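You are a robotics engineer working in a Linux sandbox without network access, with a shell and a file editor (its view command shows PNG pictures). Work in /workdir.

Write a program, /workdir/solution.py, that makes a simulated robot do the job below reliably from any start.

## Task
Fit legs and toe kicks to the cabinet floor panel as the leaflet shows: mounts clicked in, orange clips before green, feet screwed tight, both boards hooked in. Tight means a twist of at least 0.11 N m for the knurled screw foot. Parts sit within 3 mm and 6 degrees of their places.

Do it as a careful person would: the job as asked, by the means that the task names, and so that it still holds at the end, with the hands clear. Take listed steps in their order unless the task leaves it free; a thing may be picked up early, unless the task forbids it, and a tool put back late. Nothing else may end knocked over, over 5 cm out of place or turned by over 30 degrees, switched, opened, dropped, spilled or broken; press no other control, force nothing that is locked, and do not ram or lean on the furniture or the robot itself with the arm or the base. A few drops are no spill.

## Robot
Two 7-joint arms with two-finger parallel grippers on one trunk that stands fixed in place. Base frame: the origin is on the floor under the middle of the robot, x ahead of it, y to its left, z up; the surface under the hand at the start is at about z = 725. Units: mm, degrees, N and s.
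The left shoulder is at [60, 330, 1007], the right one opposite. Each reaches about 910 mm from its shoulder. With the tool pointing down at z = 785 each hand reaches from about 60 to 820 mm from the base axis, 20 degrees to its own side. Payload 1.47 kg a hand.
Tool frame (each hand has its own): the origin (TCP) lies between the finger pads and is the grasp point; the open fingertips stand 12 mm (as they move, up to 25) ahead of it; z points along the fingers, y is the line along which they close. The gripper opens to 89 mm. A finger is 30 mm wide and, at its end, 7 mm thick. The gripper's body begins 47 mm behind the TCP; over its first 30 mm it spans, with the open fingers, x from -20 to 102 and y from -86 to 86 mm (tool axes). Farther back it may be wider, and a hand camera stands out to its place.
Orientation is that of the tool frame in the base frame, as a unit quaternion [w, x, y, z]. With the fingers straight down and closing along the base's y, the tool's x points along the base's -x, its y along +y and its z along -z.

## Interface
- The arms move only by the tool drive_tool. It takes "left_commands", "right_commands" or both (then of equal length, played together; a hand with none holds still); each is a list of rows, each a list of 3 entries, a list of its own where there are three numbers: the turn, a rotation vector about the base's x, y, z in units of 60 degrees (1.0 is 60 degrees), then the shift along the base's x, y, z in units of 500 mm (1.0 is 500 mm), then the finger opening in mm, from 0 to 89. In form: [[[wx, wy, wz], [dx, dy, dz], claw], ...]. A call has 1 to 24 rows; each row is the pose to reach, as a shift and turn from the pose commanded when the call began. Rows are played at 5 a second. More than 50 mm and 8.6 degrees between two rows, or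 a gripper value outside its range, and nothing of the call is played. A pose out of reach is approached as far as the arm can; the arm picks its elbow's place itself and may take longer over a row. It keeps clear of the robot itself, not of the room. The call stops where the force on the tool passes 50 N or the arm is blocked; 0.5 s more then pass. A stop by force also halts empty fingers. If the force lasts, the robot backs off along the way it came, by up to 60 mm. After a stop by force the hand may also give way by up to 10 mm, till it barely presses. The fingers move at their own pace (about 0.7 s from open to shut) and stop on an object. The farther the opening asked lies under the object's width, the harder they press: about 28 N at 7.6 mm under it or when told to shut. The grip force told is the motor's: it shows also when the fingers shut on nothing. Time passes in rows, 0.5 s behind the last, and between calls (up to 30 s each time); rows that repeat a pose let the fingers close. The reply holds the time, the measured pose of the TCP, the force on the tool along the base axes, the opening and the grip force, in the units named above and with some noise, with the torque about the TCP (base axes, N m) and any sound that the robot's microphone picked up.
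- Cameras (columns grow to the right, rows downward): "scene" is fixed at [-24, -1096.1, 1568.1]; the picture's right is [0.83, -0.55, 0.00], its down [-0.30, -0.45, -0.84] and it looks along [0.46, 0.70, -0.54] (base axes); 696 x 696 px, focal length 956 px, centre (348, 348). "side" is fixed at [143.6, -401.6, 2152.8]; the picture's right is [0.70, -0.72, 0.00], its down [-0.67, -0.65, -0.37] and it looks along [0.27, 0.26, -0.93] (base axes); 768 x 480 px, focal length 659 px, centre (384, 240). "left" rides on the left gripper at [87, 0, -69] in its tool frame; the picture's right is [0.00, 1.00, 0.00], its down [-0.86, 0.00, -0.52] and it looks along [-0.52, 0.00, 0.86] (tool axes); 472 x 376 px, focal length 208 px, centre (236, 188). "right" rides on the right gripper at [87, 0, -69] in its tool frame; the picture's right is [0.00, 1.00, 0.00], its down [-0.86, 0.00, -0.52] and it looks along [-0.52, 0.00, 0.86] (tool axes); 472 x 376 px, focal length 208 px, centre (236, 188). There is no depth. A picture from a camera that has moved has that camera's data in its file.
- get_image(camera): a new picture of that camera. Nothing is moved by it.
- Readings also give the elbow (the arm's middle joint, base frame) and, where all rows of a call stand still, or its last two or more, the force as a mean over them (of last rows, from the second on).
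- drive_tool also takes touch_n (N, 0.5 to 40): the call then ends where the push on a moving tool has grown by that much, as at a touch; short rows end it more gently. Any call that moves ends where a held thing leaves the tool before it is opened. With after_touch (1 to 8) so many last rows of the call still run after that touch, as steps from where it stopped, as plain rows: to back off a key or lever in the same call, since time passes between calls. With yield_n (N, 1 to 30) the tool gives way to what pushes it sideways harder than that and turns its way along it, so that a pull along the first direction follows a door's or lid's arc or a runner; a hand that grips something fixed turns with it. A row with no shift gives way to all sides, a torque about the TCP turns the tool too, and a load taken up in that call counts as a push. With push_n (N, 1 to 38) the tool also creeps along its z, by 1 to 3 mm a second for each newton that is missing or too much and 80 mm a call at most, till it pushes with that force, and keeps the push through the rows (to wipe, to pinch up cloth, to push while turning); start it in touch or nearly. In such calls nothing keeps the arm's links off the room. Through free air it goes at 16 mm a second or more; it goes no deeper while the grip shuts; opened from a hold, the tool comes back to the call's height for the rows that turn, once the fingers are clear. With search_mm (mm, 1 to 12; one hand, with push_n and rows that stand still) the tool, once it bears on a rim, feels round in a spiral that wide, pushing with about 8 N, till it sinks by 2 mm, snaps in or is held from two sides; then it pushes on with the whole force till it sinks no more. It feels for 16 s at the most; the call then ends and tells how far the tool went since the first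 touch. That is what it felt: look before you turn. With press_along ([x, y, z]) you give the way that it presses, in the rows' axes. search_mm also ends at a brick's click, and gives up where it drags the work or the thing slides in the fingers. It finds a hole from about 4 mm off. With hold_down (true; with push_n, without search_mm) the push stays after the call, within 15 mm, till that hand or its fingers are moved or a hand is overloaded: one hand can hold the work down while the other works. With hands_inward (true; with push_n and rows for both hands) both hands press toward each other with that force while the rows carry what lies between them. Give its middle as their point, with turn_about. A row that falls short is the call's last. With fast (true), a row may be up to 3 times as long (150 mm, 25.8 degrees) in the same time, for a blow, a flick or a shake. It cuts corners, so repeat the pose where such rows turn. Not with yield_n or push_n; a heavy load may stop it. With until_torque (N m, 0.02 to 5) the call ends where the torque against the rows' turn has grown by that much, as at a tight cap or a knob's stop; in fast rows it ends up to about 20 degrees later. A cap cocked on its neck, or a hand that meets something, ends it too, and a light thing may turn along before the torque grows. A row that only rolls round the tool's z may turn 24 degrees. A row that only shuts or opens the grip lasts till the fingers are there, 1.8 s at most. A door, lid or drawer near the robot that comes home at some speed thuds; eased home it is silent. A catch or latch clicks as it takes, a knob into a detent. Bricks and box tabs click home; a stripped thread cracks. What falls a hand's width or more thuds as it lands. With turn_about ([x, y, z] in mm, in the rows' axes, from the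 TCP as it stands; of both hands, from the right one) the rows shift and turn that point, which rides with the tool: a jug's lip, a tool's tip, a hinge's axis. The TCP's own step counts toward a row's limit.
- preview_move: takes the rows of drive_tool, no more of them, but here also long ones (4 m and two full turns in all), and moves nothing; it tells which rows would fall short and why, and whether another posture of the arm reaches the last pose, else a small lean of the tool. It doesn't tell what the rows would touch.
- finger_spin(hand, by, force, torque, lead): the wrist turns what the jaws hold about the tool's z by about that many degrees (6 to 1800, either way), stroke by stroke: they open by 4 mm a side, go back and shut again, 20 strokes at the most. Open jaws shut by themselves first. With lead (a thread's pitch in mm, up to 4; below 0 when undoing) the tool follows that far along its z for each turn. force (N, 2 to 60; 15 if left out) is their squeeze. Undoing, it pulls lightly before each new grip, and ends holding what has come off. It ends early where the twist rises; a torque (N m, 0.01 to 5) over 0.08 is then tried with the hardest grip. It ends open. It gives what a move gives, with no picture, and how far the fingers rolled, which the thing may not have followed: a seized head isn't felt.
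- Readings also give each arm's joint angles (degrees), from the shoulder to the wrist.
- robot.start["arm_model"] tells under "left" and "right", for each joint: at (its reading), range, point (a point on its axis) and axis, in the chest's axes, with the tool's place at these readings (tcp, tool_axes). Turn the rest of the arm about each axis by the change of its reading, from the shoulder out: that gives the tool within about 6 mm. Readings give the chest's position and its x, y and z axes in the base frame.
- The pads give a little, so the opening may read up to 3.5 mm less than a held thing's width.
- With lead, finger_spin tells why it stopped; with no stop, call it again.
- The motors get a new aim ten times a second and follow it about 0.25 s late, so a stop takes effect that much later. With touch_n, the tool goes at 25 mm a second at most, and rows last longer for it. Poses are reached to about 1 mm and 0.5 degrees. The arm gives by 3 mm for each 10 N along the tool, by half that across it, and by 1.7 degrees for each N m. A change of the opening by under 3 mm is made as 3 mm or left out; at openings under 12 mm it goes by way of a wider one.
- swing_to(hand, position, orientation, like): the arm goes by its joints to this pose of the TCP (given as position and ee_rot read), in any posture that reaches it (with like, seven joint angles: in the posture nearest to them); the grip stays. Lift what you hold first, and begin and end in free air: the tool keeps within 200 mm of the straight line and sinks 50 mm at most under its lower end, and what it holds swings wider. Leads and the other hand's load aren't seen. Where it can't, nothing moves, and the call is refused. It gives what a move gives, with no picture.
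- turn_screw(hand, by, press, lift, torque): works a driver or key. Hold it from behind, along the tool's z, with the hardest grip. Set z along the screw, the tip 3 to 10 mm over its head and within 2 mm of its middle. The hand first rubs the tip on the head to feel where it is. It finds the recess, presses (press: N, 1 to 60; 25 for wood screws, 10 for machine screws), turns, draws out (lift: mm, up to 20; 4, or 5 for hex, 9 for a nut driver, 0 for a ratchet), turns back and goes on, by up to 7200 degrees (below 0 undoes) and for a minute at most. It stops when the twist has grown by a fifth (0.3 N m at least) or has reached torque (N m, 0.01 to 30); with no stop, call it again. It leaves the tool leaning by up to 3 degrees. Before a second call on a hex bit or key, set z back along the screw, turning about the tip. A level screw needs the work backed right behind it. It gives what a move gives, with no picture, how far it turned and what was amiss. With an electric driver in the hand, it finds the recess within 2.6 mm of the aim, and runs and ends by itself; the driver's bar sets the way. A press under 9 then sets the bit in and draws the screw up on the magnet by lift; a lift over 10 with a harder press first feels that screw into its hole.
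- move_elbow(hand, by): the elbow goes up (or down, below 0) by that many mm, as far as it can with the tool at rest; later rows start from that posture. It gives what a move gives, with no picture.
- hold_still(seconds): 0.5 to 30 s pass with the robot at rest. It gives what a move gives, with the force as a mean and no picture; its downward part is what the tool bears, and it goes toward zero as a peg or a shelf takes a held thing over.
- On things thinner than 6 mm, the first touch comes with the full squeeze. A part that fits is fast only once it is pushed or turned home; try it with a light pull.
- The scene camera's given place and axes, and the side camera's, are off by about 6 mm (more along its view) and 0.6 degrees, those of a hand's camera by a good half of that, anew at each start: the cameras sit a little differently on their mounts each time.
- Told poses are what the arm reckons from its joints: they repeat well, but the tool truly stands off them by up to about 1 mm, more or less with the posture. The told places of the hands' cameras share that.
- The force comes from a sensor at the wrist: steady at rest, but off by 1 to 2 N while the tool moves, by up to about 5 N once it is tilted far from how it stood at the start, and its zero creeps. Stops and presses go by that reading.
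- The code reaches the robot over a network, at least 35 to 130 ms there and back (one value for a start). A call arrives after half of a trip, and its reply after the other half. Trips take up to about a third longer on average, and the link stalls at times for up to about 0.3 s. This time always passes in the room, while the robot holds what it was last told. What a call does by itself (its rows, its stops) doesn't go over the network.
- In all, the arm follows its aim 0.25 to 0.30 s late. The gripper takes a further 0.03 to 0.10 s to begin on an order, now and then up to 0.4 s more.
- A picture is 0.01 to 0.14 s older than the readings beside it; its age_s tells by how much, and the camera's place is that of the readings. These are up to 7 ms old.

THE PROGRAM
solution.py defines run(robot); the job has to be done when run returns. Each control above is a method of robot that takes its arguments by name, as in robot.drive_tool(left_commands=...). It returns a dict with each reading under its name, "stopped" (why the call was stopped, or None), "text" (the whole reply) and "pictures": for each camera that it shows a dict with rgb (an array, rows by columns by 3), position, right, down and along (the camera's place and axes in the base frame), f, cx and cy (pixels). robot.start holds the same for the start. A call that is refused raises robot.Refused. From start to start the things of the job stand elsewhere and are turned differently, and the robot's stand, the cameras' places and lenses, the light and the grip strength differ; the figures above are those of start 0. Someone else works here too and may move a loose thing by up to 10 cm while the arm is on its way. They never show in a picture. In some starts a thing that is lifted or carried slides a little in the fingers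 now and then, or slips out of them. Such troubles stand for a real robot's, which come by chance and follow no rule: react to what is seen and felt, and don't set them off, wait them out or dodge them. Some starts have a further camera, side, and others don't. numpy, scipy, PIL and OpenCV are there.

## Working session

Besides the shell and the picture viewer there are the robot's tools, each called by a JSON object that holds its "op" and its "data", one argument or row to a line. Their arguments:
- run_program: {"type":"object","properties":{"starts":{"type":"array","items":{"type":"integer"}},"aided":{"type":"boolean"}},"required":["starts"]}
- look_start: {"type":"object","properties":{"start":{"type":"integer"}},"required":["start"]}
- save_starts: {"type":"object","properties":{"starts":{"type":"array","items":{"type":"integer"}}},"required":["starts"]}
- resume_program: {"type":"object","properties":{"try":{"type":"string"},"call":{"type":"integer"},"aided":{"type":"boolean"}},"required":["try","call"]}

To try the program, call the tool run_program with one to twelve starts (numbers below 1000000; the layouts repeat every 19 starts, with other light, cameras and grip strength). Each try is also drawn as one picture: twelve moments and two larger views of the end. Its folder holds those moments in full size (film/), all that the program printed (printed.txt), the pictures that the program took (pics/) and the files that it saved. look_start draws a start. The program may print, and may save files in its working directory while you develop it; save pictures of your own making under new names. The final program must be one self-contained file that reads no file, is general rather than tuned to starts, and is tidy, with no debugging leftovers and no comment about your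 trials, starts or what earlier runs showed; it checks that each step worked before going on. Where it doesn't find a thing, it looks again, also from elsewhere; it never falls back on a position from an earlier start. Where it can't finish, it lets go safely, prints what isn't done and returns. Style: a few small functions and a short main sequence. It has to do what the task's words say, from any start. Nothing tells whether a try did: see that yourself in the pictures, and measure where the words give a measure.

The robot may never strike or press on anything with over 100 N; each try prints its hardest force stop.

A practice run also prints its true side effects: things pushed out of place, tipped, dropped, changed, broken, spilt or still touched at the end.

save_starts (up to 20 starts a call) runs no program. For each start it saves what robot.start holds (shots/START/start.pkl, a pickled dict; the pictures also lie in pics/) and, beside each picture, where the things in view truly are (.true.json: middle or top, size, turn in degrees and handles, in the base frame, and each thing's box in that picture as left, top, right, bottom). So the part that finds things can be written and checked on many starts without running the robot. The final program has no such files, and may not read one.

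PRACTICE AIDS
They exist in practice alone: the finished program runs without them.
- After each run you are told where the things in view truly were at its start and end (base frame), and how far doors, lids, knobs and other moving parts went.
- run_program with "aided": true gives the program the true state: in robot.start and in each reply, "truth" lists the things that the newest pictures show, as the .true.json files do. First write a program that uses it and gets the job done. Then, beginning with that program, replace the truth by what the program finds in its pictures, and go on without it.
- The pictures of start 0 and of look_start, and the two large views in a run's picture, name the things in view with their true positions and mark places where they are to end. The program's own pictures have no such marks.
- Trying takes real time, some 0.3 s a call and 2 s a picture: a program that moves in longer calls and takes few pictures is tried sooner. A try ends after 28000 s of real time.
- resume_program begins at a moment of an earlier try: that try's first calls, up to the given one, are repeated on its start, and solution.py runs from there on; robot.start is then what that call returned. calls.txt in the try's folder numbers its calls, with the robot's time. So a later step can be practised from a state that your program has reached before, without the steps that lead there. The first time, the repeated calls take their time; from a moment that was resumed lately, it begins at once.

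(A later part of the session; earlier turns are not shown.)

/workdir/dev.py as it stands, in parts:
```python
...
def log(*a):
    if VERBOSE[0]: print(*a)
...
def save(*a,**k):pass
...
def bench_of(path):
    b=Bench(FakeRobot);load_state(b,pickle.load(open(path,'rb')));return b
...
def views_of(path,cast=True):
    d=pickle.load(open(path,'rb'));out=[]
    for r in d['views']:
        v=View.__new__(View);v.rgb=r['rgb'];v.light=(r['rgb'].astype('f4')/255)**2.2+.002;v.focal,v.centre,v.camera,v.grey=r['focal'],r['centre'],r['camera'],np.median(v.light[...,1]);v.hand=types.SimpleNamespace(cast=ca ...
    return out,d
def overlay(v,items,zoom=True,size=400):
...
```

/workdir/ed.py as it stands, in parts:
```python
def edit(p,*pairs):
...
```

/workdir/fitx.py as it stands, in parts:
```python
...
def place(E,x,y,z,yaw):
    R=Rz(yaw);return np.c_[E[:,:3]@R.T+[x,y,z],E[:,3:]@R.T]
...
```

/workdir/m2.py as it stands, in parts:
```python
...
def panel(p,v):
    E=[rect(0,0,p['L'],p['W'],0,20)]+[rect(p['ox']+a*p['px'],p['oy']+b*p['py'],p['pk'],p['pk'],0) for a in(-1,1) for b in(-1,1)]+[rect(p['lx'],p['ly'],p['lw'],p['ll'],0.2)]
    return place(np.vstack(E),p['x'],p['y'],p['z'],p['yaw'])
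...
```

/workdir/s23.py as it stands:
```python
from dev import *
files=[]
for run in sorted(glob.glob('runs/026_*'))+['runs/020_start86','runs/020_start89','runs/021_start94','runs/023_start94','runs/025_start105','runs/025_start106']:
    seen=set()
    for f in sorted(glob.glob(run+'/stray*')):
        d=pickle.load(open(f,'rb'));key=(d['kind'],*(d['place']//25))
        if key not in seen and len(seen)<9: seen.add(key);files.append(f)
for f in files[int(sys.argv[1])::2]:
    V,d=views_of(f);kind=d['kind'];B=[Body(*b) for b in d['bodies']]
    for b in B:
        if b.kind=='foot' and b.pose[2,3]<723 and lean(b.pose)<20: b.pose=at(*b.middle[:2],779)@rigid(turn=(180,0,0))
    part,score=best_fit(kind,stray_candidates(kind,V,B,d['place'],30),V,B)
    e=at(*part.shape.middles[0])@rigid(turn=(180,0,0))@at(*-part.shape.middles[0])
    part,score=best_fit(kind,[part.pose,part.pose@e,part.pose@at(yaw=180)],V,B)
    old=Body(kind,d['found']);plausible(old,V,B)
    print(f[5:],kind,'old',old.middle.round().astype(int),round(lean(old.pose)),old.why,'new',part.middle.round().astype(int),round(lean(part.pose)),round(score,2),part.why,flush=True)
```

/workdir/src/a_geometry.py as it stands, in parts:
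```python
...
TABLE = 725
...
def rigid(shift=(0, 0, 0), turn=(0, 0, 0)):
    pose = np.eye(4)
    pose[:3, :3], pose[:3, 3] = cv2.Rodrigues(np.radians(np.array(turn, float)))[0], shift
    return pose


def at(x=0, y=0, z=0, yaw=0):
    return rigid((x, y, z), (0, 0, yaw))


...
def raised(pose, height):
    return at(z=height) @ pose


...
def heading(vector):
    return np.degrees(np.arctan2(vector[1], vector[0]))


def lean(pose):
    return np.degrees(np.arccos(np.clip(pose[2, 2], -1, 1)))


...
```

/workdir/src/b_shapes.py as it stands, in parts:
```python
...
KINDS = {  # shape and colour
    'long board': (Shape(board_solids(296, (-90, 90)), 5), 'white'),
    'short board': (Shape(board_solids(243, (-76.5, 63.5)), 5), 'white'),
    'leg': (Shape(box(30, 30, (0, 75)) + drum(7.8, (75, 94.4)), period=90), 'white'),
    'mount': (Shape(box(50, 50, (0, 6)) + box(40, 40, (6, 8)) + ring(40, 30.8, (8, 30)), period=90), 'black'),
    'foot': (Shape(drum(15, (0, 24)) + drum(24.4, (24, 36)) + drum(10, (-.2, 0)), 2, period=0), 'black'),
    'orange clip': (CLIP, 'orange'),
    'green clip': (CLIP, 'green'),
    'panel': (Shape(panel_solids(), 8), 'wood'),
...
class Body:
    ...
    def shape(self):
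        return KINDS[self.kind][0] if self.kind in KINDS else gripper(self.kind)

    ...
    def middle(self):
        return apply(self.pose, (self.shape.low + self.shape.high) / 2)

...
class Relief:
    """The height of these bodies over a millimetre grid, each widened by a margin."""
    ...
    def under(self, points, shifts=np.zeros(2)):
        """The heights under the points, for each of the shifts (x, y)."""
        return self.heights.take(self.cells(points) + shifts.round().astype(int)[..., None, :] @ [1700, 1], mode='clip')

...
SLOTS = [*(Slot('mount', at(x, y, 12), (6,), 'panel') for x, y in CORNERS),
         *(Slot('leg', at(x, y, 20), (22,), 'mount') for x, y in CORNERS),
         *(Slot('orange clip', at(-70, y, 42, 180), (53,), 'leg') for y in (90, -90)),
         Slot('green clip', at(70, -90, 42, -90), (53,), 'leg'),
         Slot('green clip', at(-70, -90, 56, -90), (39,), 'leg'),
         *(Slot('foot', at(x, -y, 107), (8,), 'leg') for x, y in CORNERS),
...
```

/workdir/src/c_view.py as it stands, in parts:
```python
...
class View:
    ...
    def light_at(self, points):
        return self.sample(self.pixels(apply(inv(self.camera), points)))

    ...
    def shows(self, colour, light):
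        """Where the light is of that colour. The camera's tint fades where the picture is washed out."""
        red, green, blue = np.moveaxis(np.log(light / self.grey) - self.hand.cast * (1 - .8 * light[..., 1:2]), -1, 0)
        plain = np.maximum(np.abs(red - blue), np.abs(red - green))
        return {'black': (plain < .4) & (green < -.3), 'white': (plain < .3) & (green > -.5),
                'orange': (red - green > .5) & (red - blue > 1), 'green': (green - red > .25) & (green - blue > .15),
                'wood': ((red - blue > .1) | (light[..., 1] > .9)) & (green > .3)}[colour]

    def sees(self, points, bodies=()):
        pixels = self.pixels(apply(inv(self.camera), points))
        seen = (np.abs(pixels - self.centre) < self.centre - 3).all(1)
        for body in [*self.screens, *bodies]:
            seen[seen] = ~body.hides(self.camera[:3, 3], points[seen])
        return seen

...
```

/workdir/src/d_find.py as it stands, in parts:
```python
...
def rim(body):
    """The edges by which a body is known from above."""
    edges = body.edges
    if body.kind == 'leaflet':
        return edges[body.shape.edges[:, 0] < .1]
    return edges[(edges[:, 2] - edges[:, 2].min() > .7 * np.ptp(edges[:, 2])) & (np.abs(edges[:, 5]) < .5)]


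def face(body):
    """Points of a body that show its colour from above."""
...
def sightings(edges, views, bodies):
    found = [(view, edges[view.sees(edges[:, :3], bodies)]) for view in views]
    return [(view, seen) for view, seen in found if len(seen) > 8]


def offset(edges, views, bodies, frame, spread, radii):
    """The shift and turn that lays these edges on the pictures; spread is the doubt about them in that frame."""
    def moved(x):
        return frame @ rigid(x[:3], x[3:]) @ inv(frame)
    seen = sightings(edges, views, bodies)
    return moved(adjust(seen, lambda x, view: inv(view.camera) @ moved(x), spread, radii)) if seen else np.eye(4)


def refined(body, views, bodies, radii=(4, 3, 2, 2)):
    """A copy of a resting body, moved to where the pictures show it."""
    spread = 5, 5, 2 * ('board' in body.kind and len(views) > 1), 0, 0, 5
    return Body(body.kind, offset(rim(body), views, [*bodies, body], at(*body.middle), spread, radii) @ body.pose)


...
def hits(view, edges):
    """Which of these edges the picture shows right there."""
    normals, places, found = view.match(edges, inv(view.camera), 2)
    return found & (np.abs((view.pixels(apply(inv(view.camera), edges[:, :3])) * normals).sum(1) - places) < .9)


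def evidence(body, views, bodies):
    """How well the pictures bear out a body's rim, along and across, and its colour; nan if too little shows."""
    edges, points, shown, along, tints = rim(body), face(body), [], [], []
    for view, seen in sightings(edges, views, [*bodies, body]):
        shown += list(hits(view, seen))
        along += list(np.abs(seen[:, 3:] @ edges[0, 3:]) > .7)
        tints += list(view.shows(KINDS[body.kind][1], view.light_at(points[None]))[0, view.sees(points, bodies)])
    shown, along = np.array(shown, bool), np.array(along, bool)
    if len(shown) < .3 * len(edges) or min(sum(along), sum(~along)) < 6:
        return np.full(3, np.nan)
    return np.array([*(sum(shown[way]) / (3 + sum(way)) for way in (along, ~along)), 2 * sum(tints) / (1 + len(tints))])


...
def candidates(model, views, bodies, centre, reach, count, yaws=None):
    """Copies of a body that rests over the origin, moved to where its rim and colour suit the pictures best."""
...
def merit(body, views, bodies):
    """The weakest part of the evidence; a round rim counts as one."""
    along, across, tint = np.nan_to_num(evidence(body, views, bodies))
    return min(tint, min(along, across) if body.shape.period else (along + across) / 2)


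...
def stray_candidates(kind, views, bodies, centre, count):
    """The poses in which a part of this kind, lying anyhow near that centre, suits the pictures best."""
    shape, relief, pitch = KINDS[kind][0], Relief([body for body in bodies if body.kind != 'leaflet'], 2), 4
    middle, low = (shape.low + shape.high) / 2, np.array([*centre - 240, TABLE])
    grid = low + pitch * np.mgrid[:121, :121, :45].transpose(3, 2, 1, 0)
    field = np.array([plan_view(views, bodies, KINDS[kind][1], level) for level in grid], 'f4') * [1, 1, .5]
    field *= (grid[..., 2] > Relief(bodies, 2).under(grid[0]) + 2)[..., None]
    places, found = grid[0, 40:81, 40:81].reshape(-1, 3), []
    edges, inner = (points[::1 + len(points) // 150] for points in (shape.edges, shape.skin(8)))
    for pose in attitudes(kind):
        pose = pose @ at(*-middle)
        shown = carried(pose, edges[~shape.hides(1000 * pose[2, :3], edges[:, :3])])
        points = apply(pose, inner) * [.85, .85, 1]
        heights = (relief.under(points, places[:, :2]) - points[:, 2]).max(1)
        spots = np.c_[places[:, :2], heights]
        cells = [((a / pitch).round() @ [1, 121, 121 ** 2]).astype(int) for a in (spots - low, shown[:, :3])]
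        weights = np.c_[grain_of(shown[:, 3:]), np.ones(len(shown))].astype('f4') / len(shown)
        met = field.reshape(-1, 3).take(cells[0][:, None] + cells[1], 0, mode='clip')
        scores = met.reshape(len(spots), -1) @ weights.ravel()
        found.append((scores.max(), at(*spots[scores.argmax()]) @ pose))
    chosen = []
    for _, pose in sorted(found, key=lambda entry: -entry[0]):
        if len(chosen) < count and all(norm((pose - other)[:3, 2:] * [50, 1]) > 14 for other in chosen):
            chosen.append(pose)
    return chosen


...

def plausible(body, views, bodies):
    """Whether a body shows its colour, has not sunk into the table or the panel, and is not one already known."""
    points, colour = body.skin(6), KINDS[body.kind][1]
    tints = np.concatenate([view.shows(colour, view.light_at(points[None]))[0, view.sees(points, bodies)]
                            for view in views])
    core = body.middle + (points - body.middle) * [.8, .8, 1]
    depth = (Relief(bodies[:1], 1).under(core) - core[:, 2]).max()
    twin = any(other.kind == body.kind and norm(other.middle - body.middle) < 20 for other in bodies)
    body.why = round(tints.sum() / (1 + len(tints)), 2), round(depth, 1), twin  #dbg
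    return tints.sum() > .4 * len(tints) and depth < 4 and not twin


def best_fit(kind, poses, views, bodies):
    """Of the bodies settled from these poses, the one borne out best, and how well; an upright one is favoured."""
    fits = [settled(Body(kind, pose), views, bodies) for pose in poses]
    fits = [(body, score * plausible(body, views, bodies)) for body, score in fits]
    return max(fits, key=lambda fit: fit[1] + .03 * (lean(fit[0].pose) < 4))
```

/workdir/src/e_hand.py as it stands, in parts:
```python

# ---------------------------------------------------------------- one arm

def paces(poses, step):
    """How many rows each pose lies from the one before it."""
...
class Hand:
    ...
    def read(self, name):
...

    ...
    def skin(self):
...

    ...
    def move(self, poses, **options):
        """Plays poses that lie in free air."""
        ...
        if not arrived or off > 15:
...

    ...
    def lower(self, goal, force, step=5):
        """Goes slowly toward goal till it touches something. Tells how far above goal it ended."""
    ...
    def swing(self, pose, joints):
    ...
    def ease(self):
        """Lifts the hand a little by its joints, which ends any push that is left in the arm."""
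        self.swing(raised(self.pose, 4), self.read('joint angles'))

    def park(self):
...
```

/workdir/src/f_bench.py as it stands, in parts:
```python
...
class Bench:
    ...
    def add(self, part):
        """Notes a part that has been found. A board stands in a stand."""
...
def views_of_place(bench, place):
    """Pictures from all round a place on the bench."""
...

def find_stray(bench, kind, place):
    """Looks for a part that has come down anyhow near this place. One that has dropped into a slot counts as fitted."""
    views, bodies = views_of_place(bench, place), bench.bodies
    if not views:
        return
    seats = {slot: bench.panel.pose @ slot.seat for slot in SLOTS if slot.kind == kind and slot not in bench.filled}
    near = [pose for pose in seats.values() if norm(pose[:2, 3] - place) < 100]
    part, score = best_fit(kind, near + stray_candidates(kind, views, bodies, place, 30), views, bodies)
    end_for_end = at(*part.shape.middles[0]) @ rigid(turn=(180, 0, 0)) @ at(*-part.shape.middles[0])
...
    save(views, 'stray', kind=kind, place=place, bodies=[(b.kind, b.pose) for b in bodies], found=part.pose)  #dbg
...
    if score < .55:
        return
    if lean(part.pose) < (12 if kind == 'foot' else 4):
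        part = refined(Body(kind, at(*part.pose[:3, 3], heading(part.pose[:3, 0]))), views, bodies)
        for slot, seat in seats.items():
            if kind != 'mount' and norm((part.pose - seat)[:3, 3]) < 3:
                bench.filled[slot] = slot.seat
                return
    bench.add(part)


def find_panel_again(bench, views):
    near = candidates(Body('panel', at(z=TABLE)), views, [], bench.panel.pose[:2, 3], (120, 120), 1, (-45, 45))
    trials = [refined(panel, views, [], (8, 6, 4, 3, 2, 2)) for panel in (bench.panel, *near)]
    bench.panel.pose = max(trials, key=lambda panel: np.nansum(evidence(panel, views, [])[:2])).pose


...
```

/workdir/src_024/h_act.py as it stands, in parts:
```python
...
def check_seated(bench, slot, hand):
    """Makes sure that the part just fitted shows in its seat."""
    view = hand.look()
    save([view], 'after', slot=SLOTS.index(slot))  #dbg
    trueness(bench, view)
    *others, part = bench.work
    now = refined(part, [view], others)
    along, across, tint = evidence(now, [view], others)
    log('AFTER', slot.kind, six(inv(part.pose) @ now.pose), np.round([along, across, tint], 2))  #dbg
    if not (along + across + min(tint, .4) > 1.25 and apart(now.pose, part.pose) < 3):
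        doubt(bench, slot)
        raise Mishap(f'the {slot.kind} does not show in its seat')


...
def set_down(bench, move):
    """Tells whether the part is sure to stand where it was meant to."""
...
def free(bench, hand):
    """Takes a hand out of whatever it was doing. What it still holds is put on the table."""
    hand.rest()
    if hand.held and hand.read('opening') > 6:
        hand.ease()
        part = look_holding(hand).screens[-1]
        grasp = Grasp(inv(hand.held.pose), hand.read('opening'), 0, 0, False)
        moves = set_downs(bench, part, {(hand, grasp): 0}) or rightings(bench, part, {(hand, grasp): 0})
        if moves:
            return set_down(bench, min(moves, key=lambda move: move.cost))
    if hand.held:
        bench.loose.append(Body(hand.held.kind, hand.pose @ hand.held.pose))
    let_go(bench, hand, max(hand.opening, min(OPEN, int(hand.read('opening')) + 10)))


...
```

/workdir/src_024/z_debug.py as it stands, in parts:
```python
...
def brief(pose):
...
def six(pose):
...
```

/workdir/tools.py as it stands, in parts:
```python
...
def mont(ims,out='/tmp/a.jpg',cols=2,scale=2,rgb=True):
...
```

View /tmp/a.jpg

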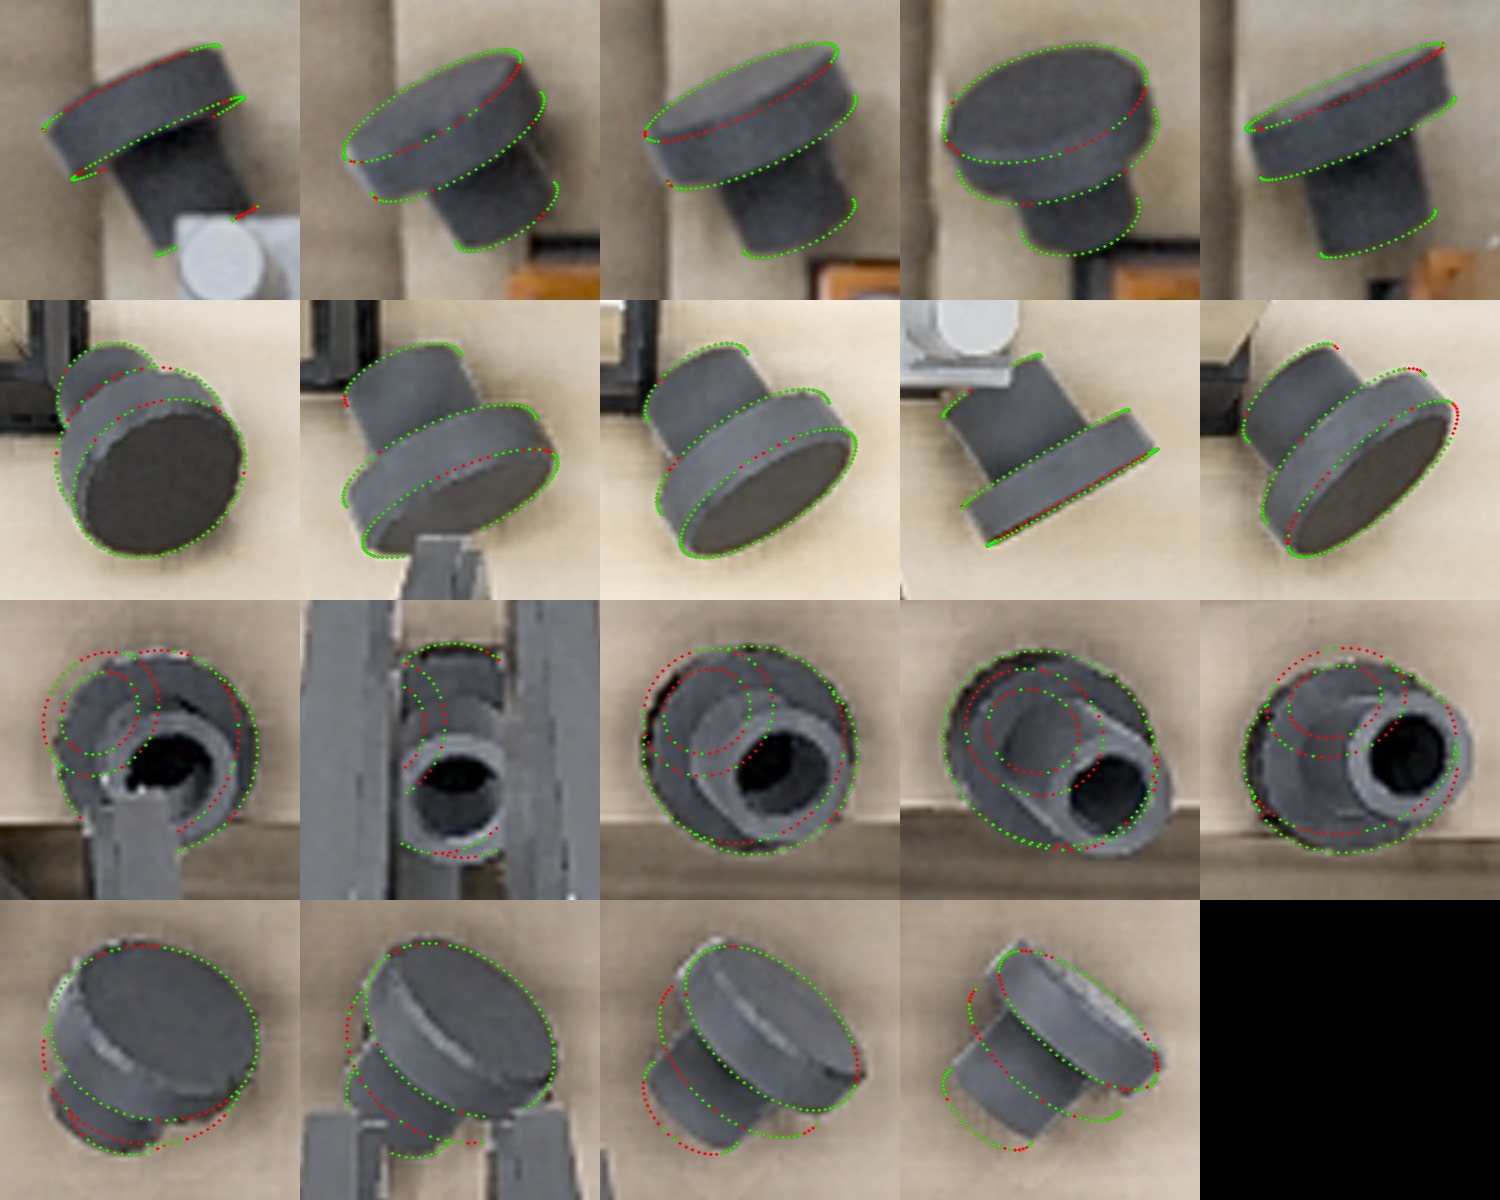

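```bash
cd /workdir && cat > /tmp/e.py <<'EOF'
from ed import edit
s=open('src/d_find.py').read()
a=s.index('def plausible');b=s.index('\n\n# ---------------------------------------------------------------- one arm') if 'one arm' in s else len(s)
s=s[:a]+'''def best_fit(kind, poses, views, bodies):
    """Of the bodies settled from these poses, the one borne out best, and how well; an upright one is favoured.
    It must show its colour, rest on something, not be sunk into the panel (the first body), and not be known yet."""
    floor, supports, fits = Relief(bodies[:1], 1), Relief(bodies, 4), []
    for body, score in (settled(Body(kind, pose), views, bodies) for pose in poses):
        points = body.skin(6)
        core = body.middle + (points - body.middle) * [.8, .8, 1]
        rests = (core[:, 2] - floor.under(core)).min() > -5 and (points[:, 2] - supports.under(points)).min() < 8
        known = any(other.kind == kind and norm(other.middle - body.middle) < 12 for other in bodies)
        body.why = round(tint(body, points, views, bodies), 2), rests, known  #dbg
        fits.append((body, score * (rests and not known and tint(body, points, views, bodies) > .25)))
    return max(fits, key=lambda fit: fit[1] + .03 * (lean(fit[0].pose) < 4))
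'''+s[b:]
open('src/d_find.py','w').write(s)
edit('src/d_find.py',
("heights = (relief.under(points, places[:, :2]) - points[:, 2]).max(1)","heights = (relief.under(points + [*centre, 0], places[:, :2] - centre) - points[:, 2]).max(1)"),
('''def evidence(body, views, bodies):
    """How well the pictures bear out a body's rim, along and across, and its colour; nan if too little shows."""
    edges, points, shown, along, tints = rim(body), face(body), [], [], []
    for view, seen in sightings(edges, views, [*bodies, body]):
        shown += list(hits(view, seen))
        along += list(np.abs(seen[:, 3:] @ edges[0, 3:]) > .7)
        tints += list(view.shows(KINDS[body.kind][1], view.light_at(points[None]))[0, view.sees(points, bodies)])
    shown, along = np.array(shown, bool), np.array(along, bool)
    if len(shown) < .3 * len(edges) or min(sum(along), sum(~along)) < 6:
        return np.full(3, np.nan)
    return np.array([*(sum(shown[way]) / (3 + sum(way)) for way in (along, ~along)), 2 * sum(tints) / (1 + len(tints))])
''','''def tint(body, points, views, bodies):
    """The share of these points of a body that show its colour."""
    shown = np.concatenate([view.shows(KINDS[body.kind][1], view.light_at(points[None]))[0, view.sees(points, bodies)]
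                            for view in views])
    return shown.sum() / (1 + len(shown))


def evidence(body, views, bodies):
    """How well the pictures bear out a body's rim, along and across, and its colour; nan if too little shows."""
    edges, shown, along = rim(body), [], []
    sighted = sightings(edges, views, [*bodies, body])
    for view, seen in sighted:
        shown += list(hits(view, seen))
        along += list(np.abs(seen[:, 3:] @ edges[0, 3:]) > .7)
    shown, along = np.array(shown, bool), np.array(along, bool)
    if len(shown) < .3 * len(edges) or min(sum(along), sum(~along)) < 6:
        return np.full(3, np.nan)
    colour = 2 * tint(body, face(body), [view for view, _ in sighted], bodies)
    return np.array([*(sum(shown[way]) / (3 + sum(way)) for way in (along, ~along)), colour])
'''.replace('sighted','found')),
('''    along, across, tint = np.nan_to_num(evidence(body, views, bodies))
    return min(tint,''','''    along, across, colour = np.nan_to_num(evidence(body, views, bodies))
    return min(colour,'''))
edit('src/h_act.py',
("along, across, tint = evidence(now","along, across, colour = evidence(now"),
("np.round([along, across, tint], 2)","np.round([along, across, colour], 2)"),
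("min(tint, .4)","min(colour, .4)"),
('''            return set_down(bench, min(moves, key=lambda move: move.cost))
''','''            return set_down(bench, min(moves, key=lambda move: move.cost))
        hand.lower(raised(hand.aim, TABLE - part.skin(20)[:, 2].min()), 4)
'''))
edit('src/e_hand.py',
('''        self.swing(raised(self.pose, 4), self.read('joint angles'))
''','''        with contextlib.suppress(self.robot.Refused):
            self.swing(raised(self.pose, 4), self.read('joint angles'))
'''))
s=open('src/f_bench.py').read()
a=s.index('def find_stray');b=s.index('def find_panel_again')
s=s[:a]+'''def find_stray(bench, kind, place, again=True):
    """Looks for a part that has come down anyhow near this place. One that has dropped into a slot counts as fitted."""
    views, bodies = views_of_place(bench, place), bench.bodies
    if not views:
        return
    seats = {slot: bench.panel.pose @ slot.seat for slot in SLOTS if slot.kind == kind and slot not in bench.filled}
    near = [pose for pose in seats.values() if norm(pose[:2, 3] - place) < 100]
    part, score = best_fit(kind, near + stray_candidates(kind, views, bodies, place, 30), views, bodies)
    end_for_end = at(*part.shape.middles[0]) @ rigid(turn=(180, 0, 0)) @ at(*-part.shape.middles[0])
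    part, score = best_fit(kind, [part.pose, part.pose @ end_for_end, part.pose @ at(yaw=180)], views, bodies)
    save(views, 'stray', kind=kind, place=place, bodies=[(b.kind, b.pose) for b in bodies], found=part.pose)  #dbg
    log('STRAY', kind, place.round(), brief(part.pose), part.middle.round(), round(score, 2), part.why)  #dbg
    if again and score > .4 and norm(part.middle[:2] - place) > 60:
        return find_stray(bench, kind, part.middle[:2], again=False)
    if score < .58:
        return
    if lean(part.pose) < (12 if kind == 'foot' else 4):
        part = refined(Body(kind, at(*part.pose[:3, 3], heading(part.pose[:3, 0]))), views, bodies)
        for slot, seat in seats.items():
            if kind != 'mount' and norm((part.pose - seat)[:3, 3]) < 3:
                bench.filled[slot] = slot.seat
                return
    bench.add(part)


'''+s[b:]
open('src/f_bench.py','w').write(s)
edit('s23.py',("plausible(old,V,B)","old.why=''"),("best_fit(kind,stray_candidates(","best_fit(kind,[B[0].pose@s.seat for s in SLOTS if s.kind==kind and norm((B[0].pose@s.seat)[:2,3]-d['place'])<100]+stray_candidates("))
EOF
PYTHONPATH=. python3 /tmp/e.py; export OMP_NUM_THREADS=1; (python3 s23.py 0 > /tmp/o1.txt 2>&1 & python3 s23.py 1 > /tmp/o2.txt 2>&1; wait; sort /tmp/o1.txt /tmp/o2.txt | sed 's/np.float64//g; s/start//; s/stray//; s/.pkl//; s/, True, False//g; s/orange clip/oc/; s/green clip/gc/; s/  */ /g' | awk '{printf "%s%s", $0, (NR%2?" | ":"\n")}')
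```

```text
Still running in the background as job /tmp/bash_jobs.1000/4dc1c76b99bf (pid 10386).
```

```bash
cat /tmp/bash_jobs.1000/4dc1c76b99bf/stdout /tmp/bash_jobs.1000/4dc1c76b99bf/stderr
```

```text
020_86/0314 leg old [464 165 738] 90 new [464 165 738] 89 0.75 (0.77) | 020_89/0545 leg old [488 110 751] 76 new [472 100 747] 103 0.74 (0.64)
020_89/0617 leg old [507 216 791] 0 new [506 224 773] 170 0.44 (0.38) | 020_89/0697 leg old [567 214 791] 0 new [566 210 772] 175 0.55 (0.4)
020_89/0777 leg old [573 189 792] 0 new [573 189 772] 180 0.7 (0.38) | 020_89/0857 leg old [572 166 792] 0 new [571 163 772] 175 0.5 (0.38)
020_89/0939 oc old [ 670 -262 732] 2 new [ 670 -262 732] 2 0.75 (0.96) | 020_89/0953 leg old [582 143 791] 0 new [582 144 772] 180 0.69 (0.41)
020_89/1035 oc old [ 677 -285 732] 2 new [ 677 -285 732] 1 0.78 (0.92) | 020_89/1049 leg old [535 120 792] 1 new [530 113 771] 169 0.41 (0.36)
021_94/0397 leg old [526 474 847] 4 new [515 473 829] 163 0.44 (0.37) | 023_94/0268 leg old [ 661 -189 793] 0 new [ 661 -189 793] 0 0.74 (0.36)
025_105/0183 gc old [ 775 -457 732] 0 new [ 775 -457 732] 0 0.84 (0.89) | 025_105/0203 short board old [ 577 -486 779] 0 new [ 595 -489 791] 3 0.4 (0.78)
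025_105/0215 foot old [ 464 -359 742] 8 new [ 464 -359 742] 9 0.65 (0.87) | 025_106/0183 gc old [ 758 -350 731] 1 new [ 758 -350 731] 1 0.79 (0.97)
025_106/0203 short board old [ 621 -454 778] 0 new [ 617 -439 778] 0 0.81 (0.85) | 025_106/0215 foot old [ 447 -375 742] 6 new [ 447 -375 741] 3 0.65 (0.86)
026_200/0425 oc old [ 476 -134 750] 1 new [ 476 -134 750] 1 0.79 (0.96) | 026_200/0558 oc old [ 450 -218 749] 92 new [ 444 -287 757] 88 0.38 (0.37)
026_200/0679 oc old [ 450 -327 756] 48 new [ 450 -327 756] 48 0.83 (1.0) | 026_200/0980 foot old [624 -95 764] 178 new [624 -95 763] 180 0.79 (0.72)
026_200/1080 foot old [614 115 745] 67 new [614 115 745] 68 0.66 (0.87) | 026_200/1282 foot old [568 23 763] 67 new [569 23 763] 68 0.68 (0.74)
026_200/1511 foot old [ 569 -209 761] 3 new [ 569 -209 760] 2 0.66 (0.71) | 026_201/0412 oc old [557 -67 750] 0 new [557 -67 750] 0 0.86 (0.98)
026_201/0767 foot old [627 -4 764] 67 new [627 -4 764] 67 0.75 (0.65) | 026_201/1119 foot old [ 407 -201 741] 137 new [ 405 -206 744] 173 0.58 (0.8)
026_201/1210 foot old [ 441 -254 740] 52 new [ 445 -256 752] 167 0.49 (0.75) | 026_202/0652 oc old [582 52 749] 0 new [582 52 749] 0 0.86 (0.98)
026_202/0840 gc old [ 654 -152 773] 7 new [ 655 -128 769] 4 0.0 (0.0) | 026_202/1110 foot old [588 64 738] 2 new [588 63 762] 179 0.81 (0.74)
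026_202/1241 foot old [589 62 739] 5 new [588 63 762] 180 0.76 (0.8) | 026_202/1261 foot old [589 61 740] 13 new [571 27 764] 68 0.71 (0.79)
026_202/1512 foot old [588 61 734] 11 new [572 27 764] 67 0.68 (0.8) | 026_202/1534 foot old [570 29 759] 51 new [572 27 763] 67 0.76 (0.83)
026_202/1556 foot old [461 10 734] 89 new [533 82 847] 160 0.32 (0.35) | 026_202/1576 foot old [791 107 739] 62 new [664 42 884] 156 0.29 (0.62)
026_203/0499 oc old [500 88 737] 96 new [556 86 821] 26 0.82 (0.83) | 026_203/0780 oc old [559 89 774] 0 new [559 89 774] 0 0.82 (0.94)
026_203/1052 foot old [634 35 738] 3 new [635 36 762] 179 0.8 (0.74) | 026_203/1192 foot old [636 35 738] 2 new [635 36 762] 180 0.81 (0.74)
026_203/1212 foot old [585 42 764] 178 new [585 42 763] 177 0.79 (0.83) | 026_203/1342 foot old [637 37 738] 6 new [586 41 762] 178 0.76 (0.84)
026_204/0825 oc old [ 620 -326 739] 19 new [ 620 -326 739] 19 0.83 (0.94) | 026_204/1060 gc old [ 512 -305 745] 89 new [ 512 -305 745] 91 0.82 (0.94)
026_204/1298 foot old [602 -72 738] 5 new [603 -71 762] 179 0.81 (0.8) | 026_204/1426 foot old [603 -70 738] 3 new [602 -71 761] 179 0.81 (0.79)
026_204/1446 foot old [ 510 -113 763] 179 new [ 511 -113 761] 179 0.79 (0.79) | 026_204/1549 foot old [ 511 -114 739] 2 new [ 510 -114 762] 179 0.79 (0.79)
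026_205/0444 oc old [532 -70 749] 0 new [532 -70 749] 0 0.85 (0.97) | 026_205/0606 gc old [ 625 -153 750] 4 new [ 625 -153 750] 4 0.86 (0.86)
026_205/0764 foot old [567 -76 738] 5 new [568 -75 762] 180 0.77 (0.7) | 026_205/0895 foot old [569 -75 739] 4 new [568 -75 762] 180 0.79 (0.67)
026_205/0915 foot old [569 -76 738] 3 new [549 -61 799] 49 0.3 (0.36) | 026_205/1019 foot old [569 -75 738] 4 new [568 -76 761] 180 0.79 (0.68)
026_205/1916 foot old [568 -76 732] 6 new [662 -10 873] 171 0.38 (0.67) | 026_206/0451 long board old [565 271 779] 0 new [565 272 789] 3 0.44 (0.85)
026_206/0469 oc old [ 508 -247 751] 3 new [ 508 -247 750] 3 0.81 (1.0) | 026_206/0758 foot old [587 -27 739] 5 new [588 -26 762] 179 0.79 (0.74)
026_206/0886 foot old [567 -59 764] 66 new [588 -26 762] 180 0.77 (0.8) | 026_206/0906 foot old [589 -27 739] 9 new [588 -26 762] 180 0.79 (0.79)
026_206/0991 foot old [566 -57 764] 67 new [566 -57 764] 67 0.77 (0.79) | 026_206/1139 foot old [566 -55 764] 66 new [566 -55 764] 67 0.73 (0.79)
026_207/0544 oc old [564 -64 761] 95 new [583 -91 749] 0 0.58 (0.61) | 026_207/0735 oc old [568 -79 750] 0 new [568 -79 750] 0 0.81 (0.98)
026_207/1059 foot old [566 -36 739] 6 new [565 -36 761] 180 0.82 (0.74) | 026_207/1193 foot old [564 -28 739] 5 new [563 -28 762] 180 0.8 (0.73)
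026_207/1213 foot old [ 663 -224 745] 178 new [ 664 -224 743] 179 0.77 (0.88) | 026_207/1328 foot old [ 671 -268 746] 67 new [ 671 -268 746] 67 0.76 (0.89)
026_208/0504 oc old [448 -8 742] 95 new [505 -11 821] 22 0.84 (0.92) | 026_208/0848 gc old [ 622 -259 742] 63 new [ 688 -292 735] 9 0.35 (0.32)
026_208/1110 foot old [ 550 -132 739] 19 new [ 547 -130 762] 179 0.83 (0.7) | 026_208/1241 foot old [ 548 -129 738] 3 new [ 547 -130 762] 180 0.81 (0.71)
026_208/1261 foot old [ 582 -251 720] 70 new [ 660 -184 842] 1 0.0 (0.02) | 026_208/1355 foot old [ 664 -210 739] 27 new [ 550 -175 842] 178 0.0 (0.23)
026_209/0427 oc old [504 -40 750] 0 new [504 -40 750] 0 0.85 (0.94) | 026_209/0555 oc old [ 454 -120 760] 96 new [523 -37 777] 109 0.42 (0.42)
026_209/0680 oc old [525 -7 752] 3 new [525 -7 752] 3 0.82 (0.93) | 026_209/1009 foot old [564 -28 738] 3 new [564 -27 762] 179 0.79 (0.79)
026_209/1149 foot old [566 -33 739] 6 new [565 -33 763] 180 0.81 (0.73) | 026_209/1169 foot old [565 -33 739] 3 new [544 -23 793] 40 0.33 (0.37)
026_209/1327 foot old [ 675 -264 746] 178 new [ 675 -263 745] 180 0.8 (0.83) | 026_209/1452 foot old [ 521 -131 739] 32 new [656 37 870] 160 0.34 (0.75)
026_209/1472 foot old [ 435 -131 760] 73 new [520 39 873] 172 0.42 (0.5) | 
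```

```bash
cd /workdir && grep -E "find \[\('(long|short)" runs/026_start206/log.txt | head -12 | cut -c1-220; grep -c "STRAY.*board" runs/026_*/log.txt; cat > v7.py <<'EOF'
from dev import *
V,d=views_of(sys.argv[1]);b=bench_of(sorted(glob.glob(sys.argv[1].rsplit('/',1)[0]+'/state*'))[0]);ims=[]
body=[p for p in b.loose if p.kind==sys.argv[2]][0];body=refined(body,V,[]);print(brief(body.pose),evidence(body,V,[]))
for v,seen in sightings(rim(body),V,[body]):
    h=hits(v,seen);ims.append(overlay(v,[(seen,(255,0,0)),(seen[h],(0,255,0))],zoom=False,size=420))
mont(ims[:6],cols=3,scale=1)
for c in candidates(Body(sys.argv[2],at(z=TABLE)),V,[b.panel],b.panel.pose[:2,3]+[50,-20],(290,530),5): print(brief(c.pose),brief(refined(c,V,[]).pose),evidence(refined(c,V,[]),V,[]).round(2))
EOF
ls runs/026_start206/resurveyall* | head -3; python3 v7.py $(ls runs/026_start206/resurveyall* | head -1) 'long board'
```

```text
  79   85.5 find [('short board', 0.85, 732.0, -476.0), ('long board', 0.69, 565.0, 279.0), ('long board', 0.6, 565.0, 279.0), ('short board', 0.45, 538.0, 279.0)]
 430  612.7 find [('short board', 0.87, 732.0, -476.0), ('long board', 0.49, 565.0, 281.0), ('long board', 0.45, 564.0, 281.0), ('long board', 0.44, 546.0, 280.0)]
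 430  612.7 find [('long board', 0.49, 565.0, 281.0), ('long board', 0.45, 564.0, 281.0), ('long board', 0.44, 546.0, 280.0)]
 603  888.2 find [('short board', 0.74, 732.0, -476.0), ('long board', 0.54, 564.0, 279.0), ('short board', 0.46, 538.0, 279.0), ('long board', 0.44, 564.0, 280.0)]
 715 1062.4 find [('short board', 0.78, 732.0, -476.0), ('long board', 0.49, 564.0, 280.0), ('long board', 0.48, 564.0, 280.0), ('short board', 0.45, 538.0, 279.0)]
 715 1062.4 find [('long board', 0.49, 564.0, 280.0), ('long board', 0.48, 564.0, 280.0), ('long board', 0.29, 540.0, 279.0)]
 866 1292.8 find [('short board', 0.61, 732.0, -476.0), ('long board', 0.58, 565.0, 280.0), ('short board', 0.54, 538.0, 279.0), ('long board', 0.49, 564.0, 280.0)]
 971 1445.2 find [('short board', 0.83, 732.0, -476.0), ('long board', 0.53, 565.0, 280.0), ('short board', 0.5, 538.0, 279.0), ('long board', 0.46, 565.0, 280.0)]
1076 1591.6 find [('short board', 0.74, 732.0, -476.0), ('short board', 0.52, 538.0, 280.0), ('long board', 0.46, 565.0, 280.0), ('long board', 0.45, 565.0, 280.0)]
1076 1591.6 find [('long board', 0.46, 565.0, 280.0), ('long board', 0.45, 565.0, 280.0), ('long board', 0.36, 540.0, 279.0)]
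1204 1765.2 find [('short board', 0.83, 732.0, -476.0), ('long board', 0.6, 565.0, 279.0), ('short board', 0.51, 538.0, 279.0), ('long board', 0.5, 565.0, 279.0)]
1309 1904.6 find [('short board', 0.74, 732.0, -476.0), ('long board', 0.45, 565.0, 280.0), ('long board', 0.45, 565.0, 280.0), ('short board', 0.43, 538.0, 279.0)]
runs/026_start200/log.txt:0
runs/026_start201/log.txt:0
runs/026_start202/log.txt:0
runs/026_start203/log.txt:0
runs/026_start204/log.txt:0
runs/026_start205/log.txt:0
runs/026_start206/log.txt:7
runs/026_start207/log.txt:0
runs/026_start208/log.txt:0
runs/026_start209/log.txt:0
runs/026_start206/resurveyall0430.pkl
runs/026_start206/resurveyall0603.pkl
runs/026_start206/resurveyall0715.pkl
[ 564.8  280.3  728.  -179.2    0. ] [0.56745182 0.68518519 1.89241379]
[ 563.7  283.7  725.  -179.     0. ] [ 564.6  281.   727.3 -178.7    0. ] [0.5  0.64 1.9 ]
[563.7 283.7 725.    1.    0. ] [563.9 281.2 727.    1.4   0. ] [0.51 0.4  1.89]
[ 587.7  283.7  725.  -179.     0. ] [ 582.8  281.6  726.9 -178.7    0. ] [0.46 0.37 1.78]
[587.7 283.7 725.    1.    0. ] [586.4 281.7 727.1   1.3   0. ] [0.46 0.32 1.75]
[ 543.7  279.7  725.  -179.     0. ] [ 545.8  280.1  727.6 -179.2    0. ] [0.54 0.44 1.81]
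[543.7 279.7 725.    1.    0. ] [545.1 280.1 727.5   0.9   0. ] [0.55 0.33 1.8 ]
[ 611.7  283.7  725.  -179.     0. ] [ 612.7  282.3  727.  -178.7    0. ] [0.43 0.18 1.65]
[611.7 283.7 725.    1.    0. ] [612.3 282.3 727.    1.3   0. ] [0.45 0.26 1.65]
[ 723.7 -500.3  725.    74.3    0. ] [ 725.  -501.3  724.3   74.1    0. ] [0.81 0.19 1.67]
[ 723.7 -500.3  725.  -105.7    0. ] [ 724.9 -501.6  724.4 -105.9    0. ] [0.84 0.33 1.67]
```

View /tmp/a.jpg

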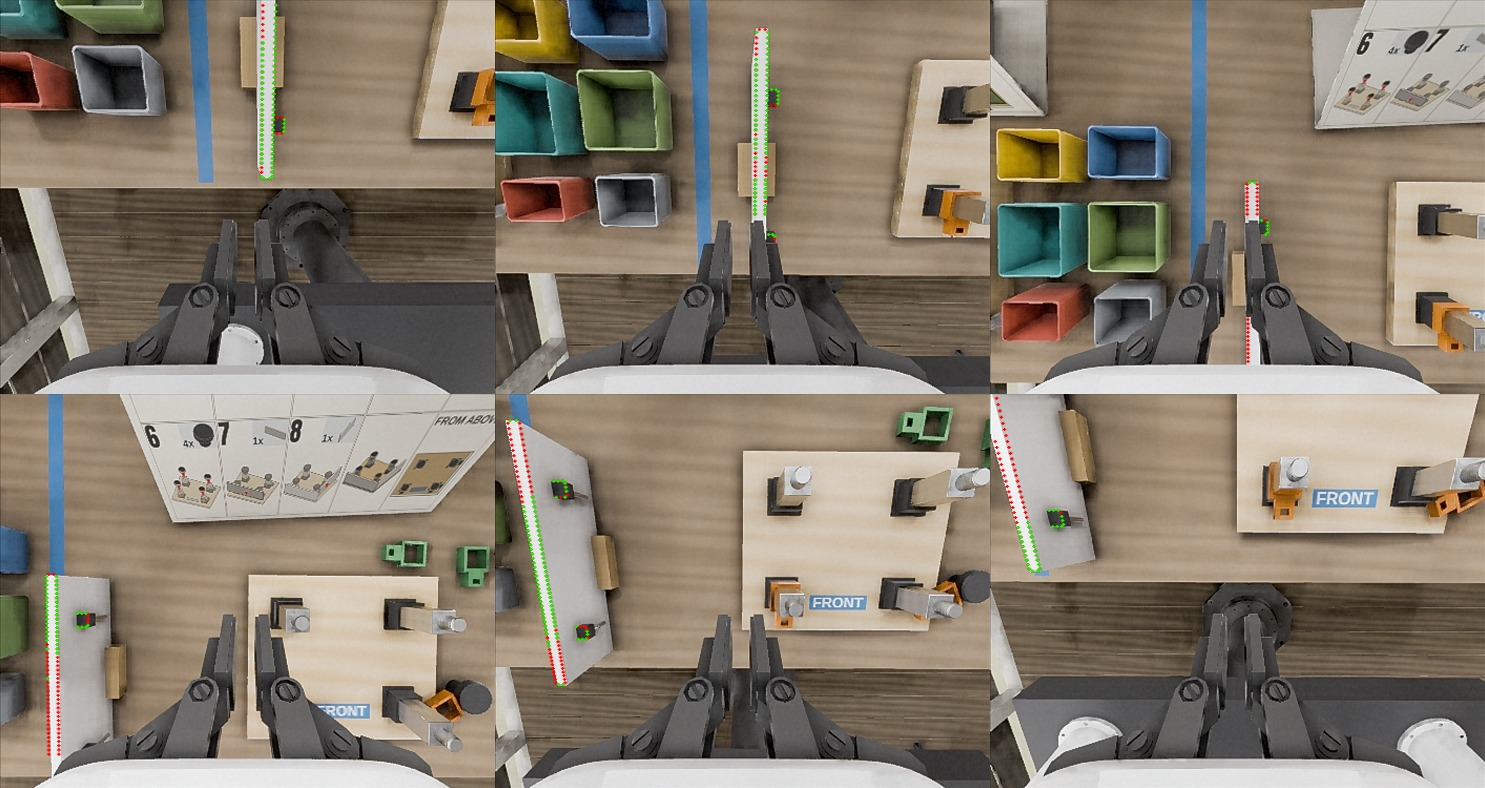

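```bash
cd /workdir && grep calibrate runs/026_start206/log.txt | cut -c1-200; cat > s25.py <<'EOF'
from dev import *
V,d=views_of(sys.argv[1]);b=bench_of(sorted(glob.glob(sys.argv[1].rsplit('/',1)[0]+'/state*'))[0])
body=[p for p in b.loose if p.kind==sys.argv[2]][0]
for i in range(4): body=refined(body,V,[]);print(brief(body.pose),evidence(body,V,[]))
for v in V:
    if len(sightings(rim(body),[v],[body])):
        x=offset(rim(body),[v],[body],at(*body.middle),(5,5,0,0,0,5),(4,3,2,2,2));print(v.side,v.camera[:3,3].round(),six(inv(at(*body.middle))@x@at(*body.middle)),evidence(Body(body.kind,x@body.pose),[v],[]).round(2))
    if len(sightings(rim(b.panel),[v],[b.panel])):
        x=offset(rim(b.panel),[v],[b.panel],b.panel.pose,(5,5,2,.5,.5,5),(4,3,2,2,2));print('     panel',v.side,six(inv(b.panel.pose)@x@b.panel.pose))
EOF
python3 s25.py runs/026_start206/resurveyall0430.pkl 'long board'; grep -E "^ *(4[0-3][0-9]) " runs/026_start206/log.txt | grep " l " | cut -c1-170 | head
```

```text
  79   85.5 calibrate [ 0.59  3.05 -2.63  0.32  0.11 -0.44 -4.91 -1.37  1.52 -0.36 -0.15 -0.36  0.52  5.91  0.    0.    0.    0.18] [ 589.7 -100.3  725. ] [array([0.04, 0.  , 0.02]), array([ 0.07,  0.
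[ 564.8  280.3  728.  -179.2    0. ] [0.56745182 0.68518519 1.89241379]
[ 564.8  280.3  728.  -179.2    0. ] [0.56837607 0.68518519 1.89517241]
[ 564.8  280.3  728.  -179.2    0. ] [0.57051282 0.68518519 1.89517241]
[ 564.8  280.3  728.  -179.2    0. ] [0.56410256 0.68518519 1.89517241]
left [ 464.  300. 1071.] [0.94 0.83 0.   0.   0.   0.47] [0.95 0.67 1.98]
     panel left [ 0.96  2.57  0.72  0.1   0.01 -0.29]
left [ 586.  301. 1078.] [ 0.69 -0.67  0.    0.    0.    0.32] [0.9  0.55 1.99]
     panel left [ 1.29  1.5   0.34  0.24 -0.11 -0.07]
left [ 698.  301. 1085.] [ 0.26  1.04  0.    0.    0.   -1.19] [nan nan nan]
     panel left [-0.07 -0.1  -0.35  0.13 -0.01 -0.32]
left [ 698.   52. 1086.] [-0.83 -1.79  0.    0.    0.    0.73] [0.94 0.73 1.97]
     panel left [ 0.14 -0.25 -1.14  0.17 -0.16 -0.03]
left [ 586.   49. 1077.] [-0.33  0.09  0.    0.    0.    0.8 ] [0.97 0.68 1.99]
     panel left [ 0.43  0.33  0.73  0.18 -0.21 -0.01]
left [ 463.   49. 1072.] [-0.16  2.75  0.    0.    0.    1.05] [0.94 0.73 1.98]
     panel left [ 1.27  1.53  1.46 -0.11 -0.02  0.2 ]
     panel right [-0.16 -0.81  1.   -0.09  0.1  -0.05]
     panel right [ 0.71 -0.92  1.13 -0.03  0.11  0.06]
     panel right [ 1.08 -1.06  0.46  0.02  0.07 -0.01]
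     panel right [ 1.5  -0.42  0.25 -0.23  0.07 -0.03]
     panel right [ 0.77 -0.42  0.12 -0.05  0.17 -0.03]
     panel right [ 0.84 -0.19  0.29 -0.19  0.01 -0.13]
 403  591.1    . l 4  [399.7  48.6 979.8] F [ 0.3 -0.5 -0.1] T [0.07 0.06 0.02] o 10.1 q [ 84 -17 -37 132 -26  54  61]  
 406  595.0    . l 0 swing [449.7 461.7 999.8] F [-0.3 -0.6 -0.1] T [ 0.08 -0.03  0.02] o 10.1 q [ -9 -23 -11 138   1  50 -20]  
 433  648.4    . l 7  [437.  183.7 917. ] F [ 0.1 -0.3  0. ] T [0.03 0.03 0.01] o 10.1 q [ -2 -24  27 156   1  23  25]  
 437  651.2    . l 3  [545.2 192.1 916.6] F [-0.4 -0.8  0.3] T [ 0.1  -0.02  0.04] o 10.1 q [-14  -3  31 138 -15  22  30]  
```

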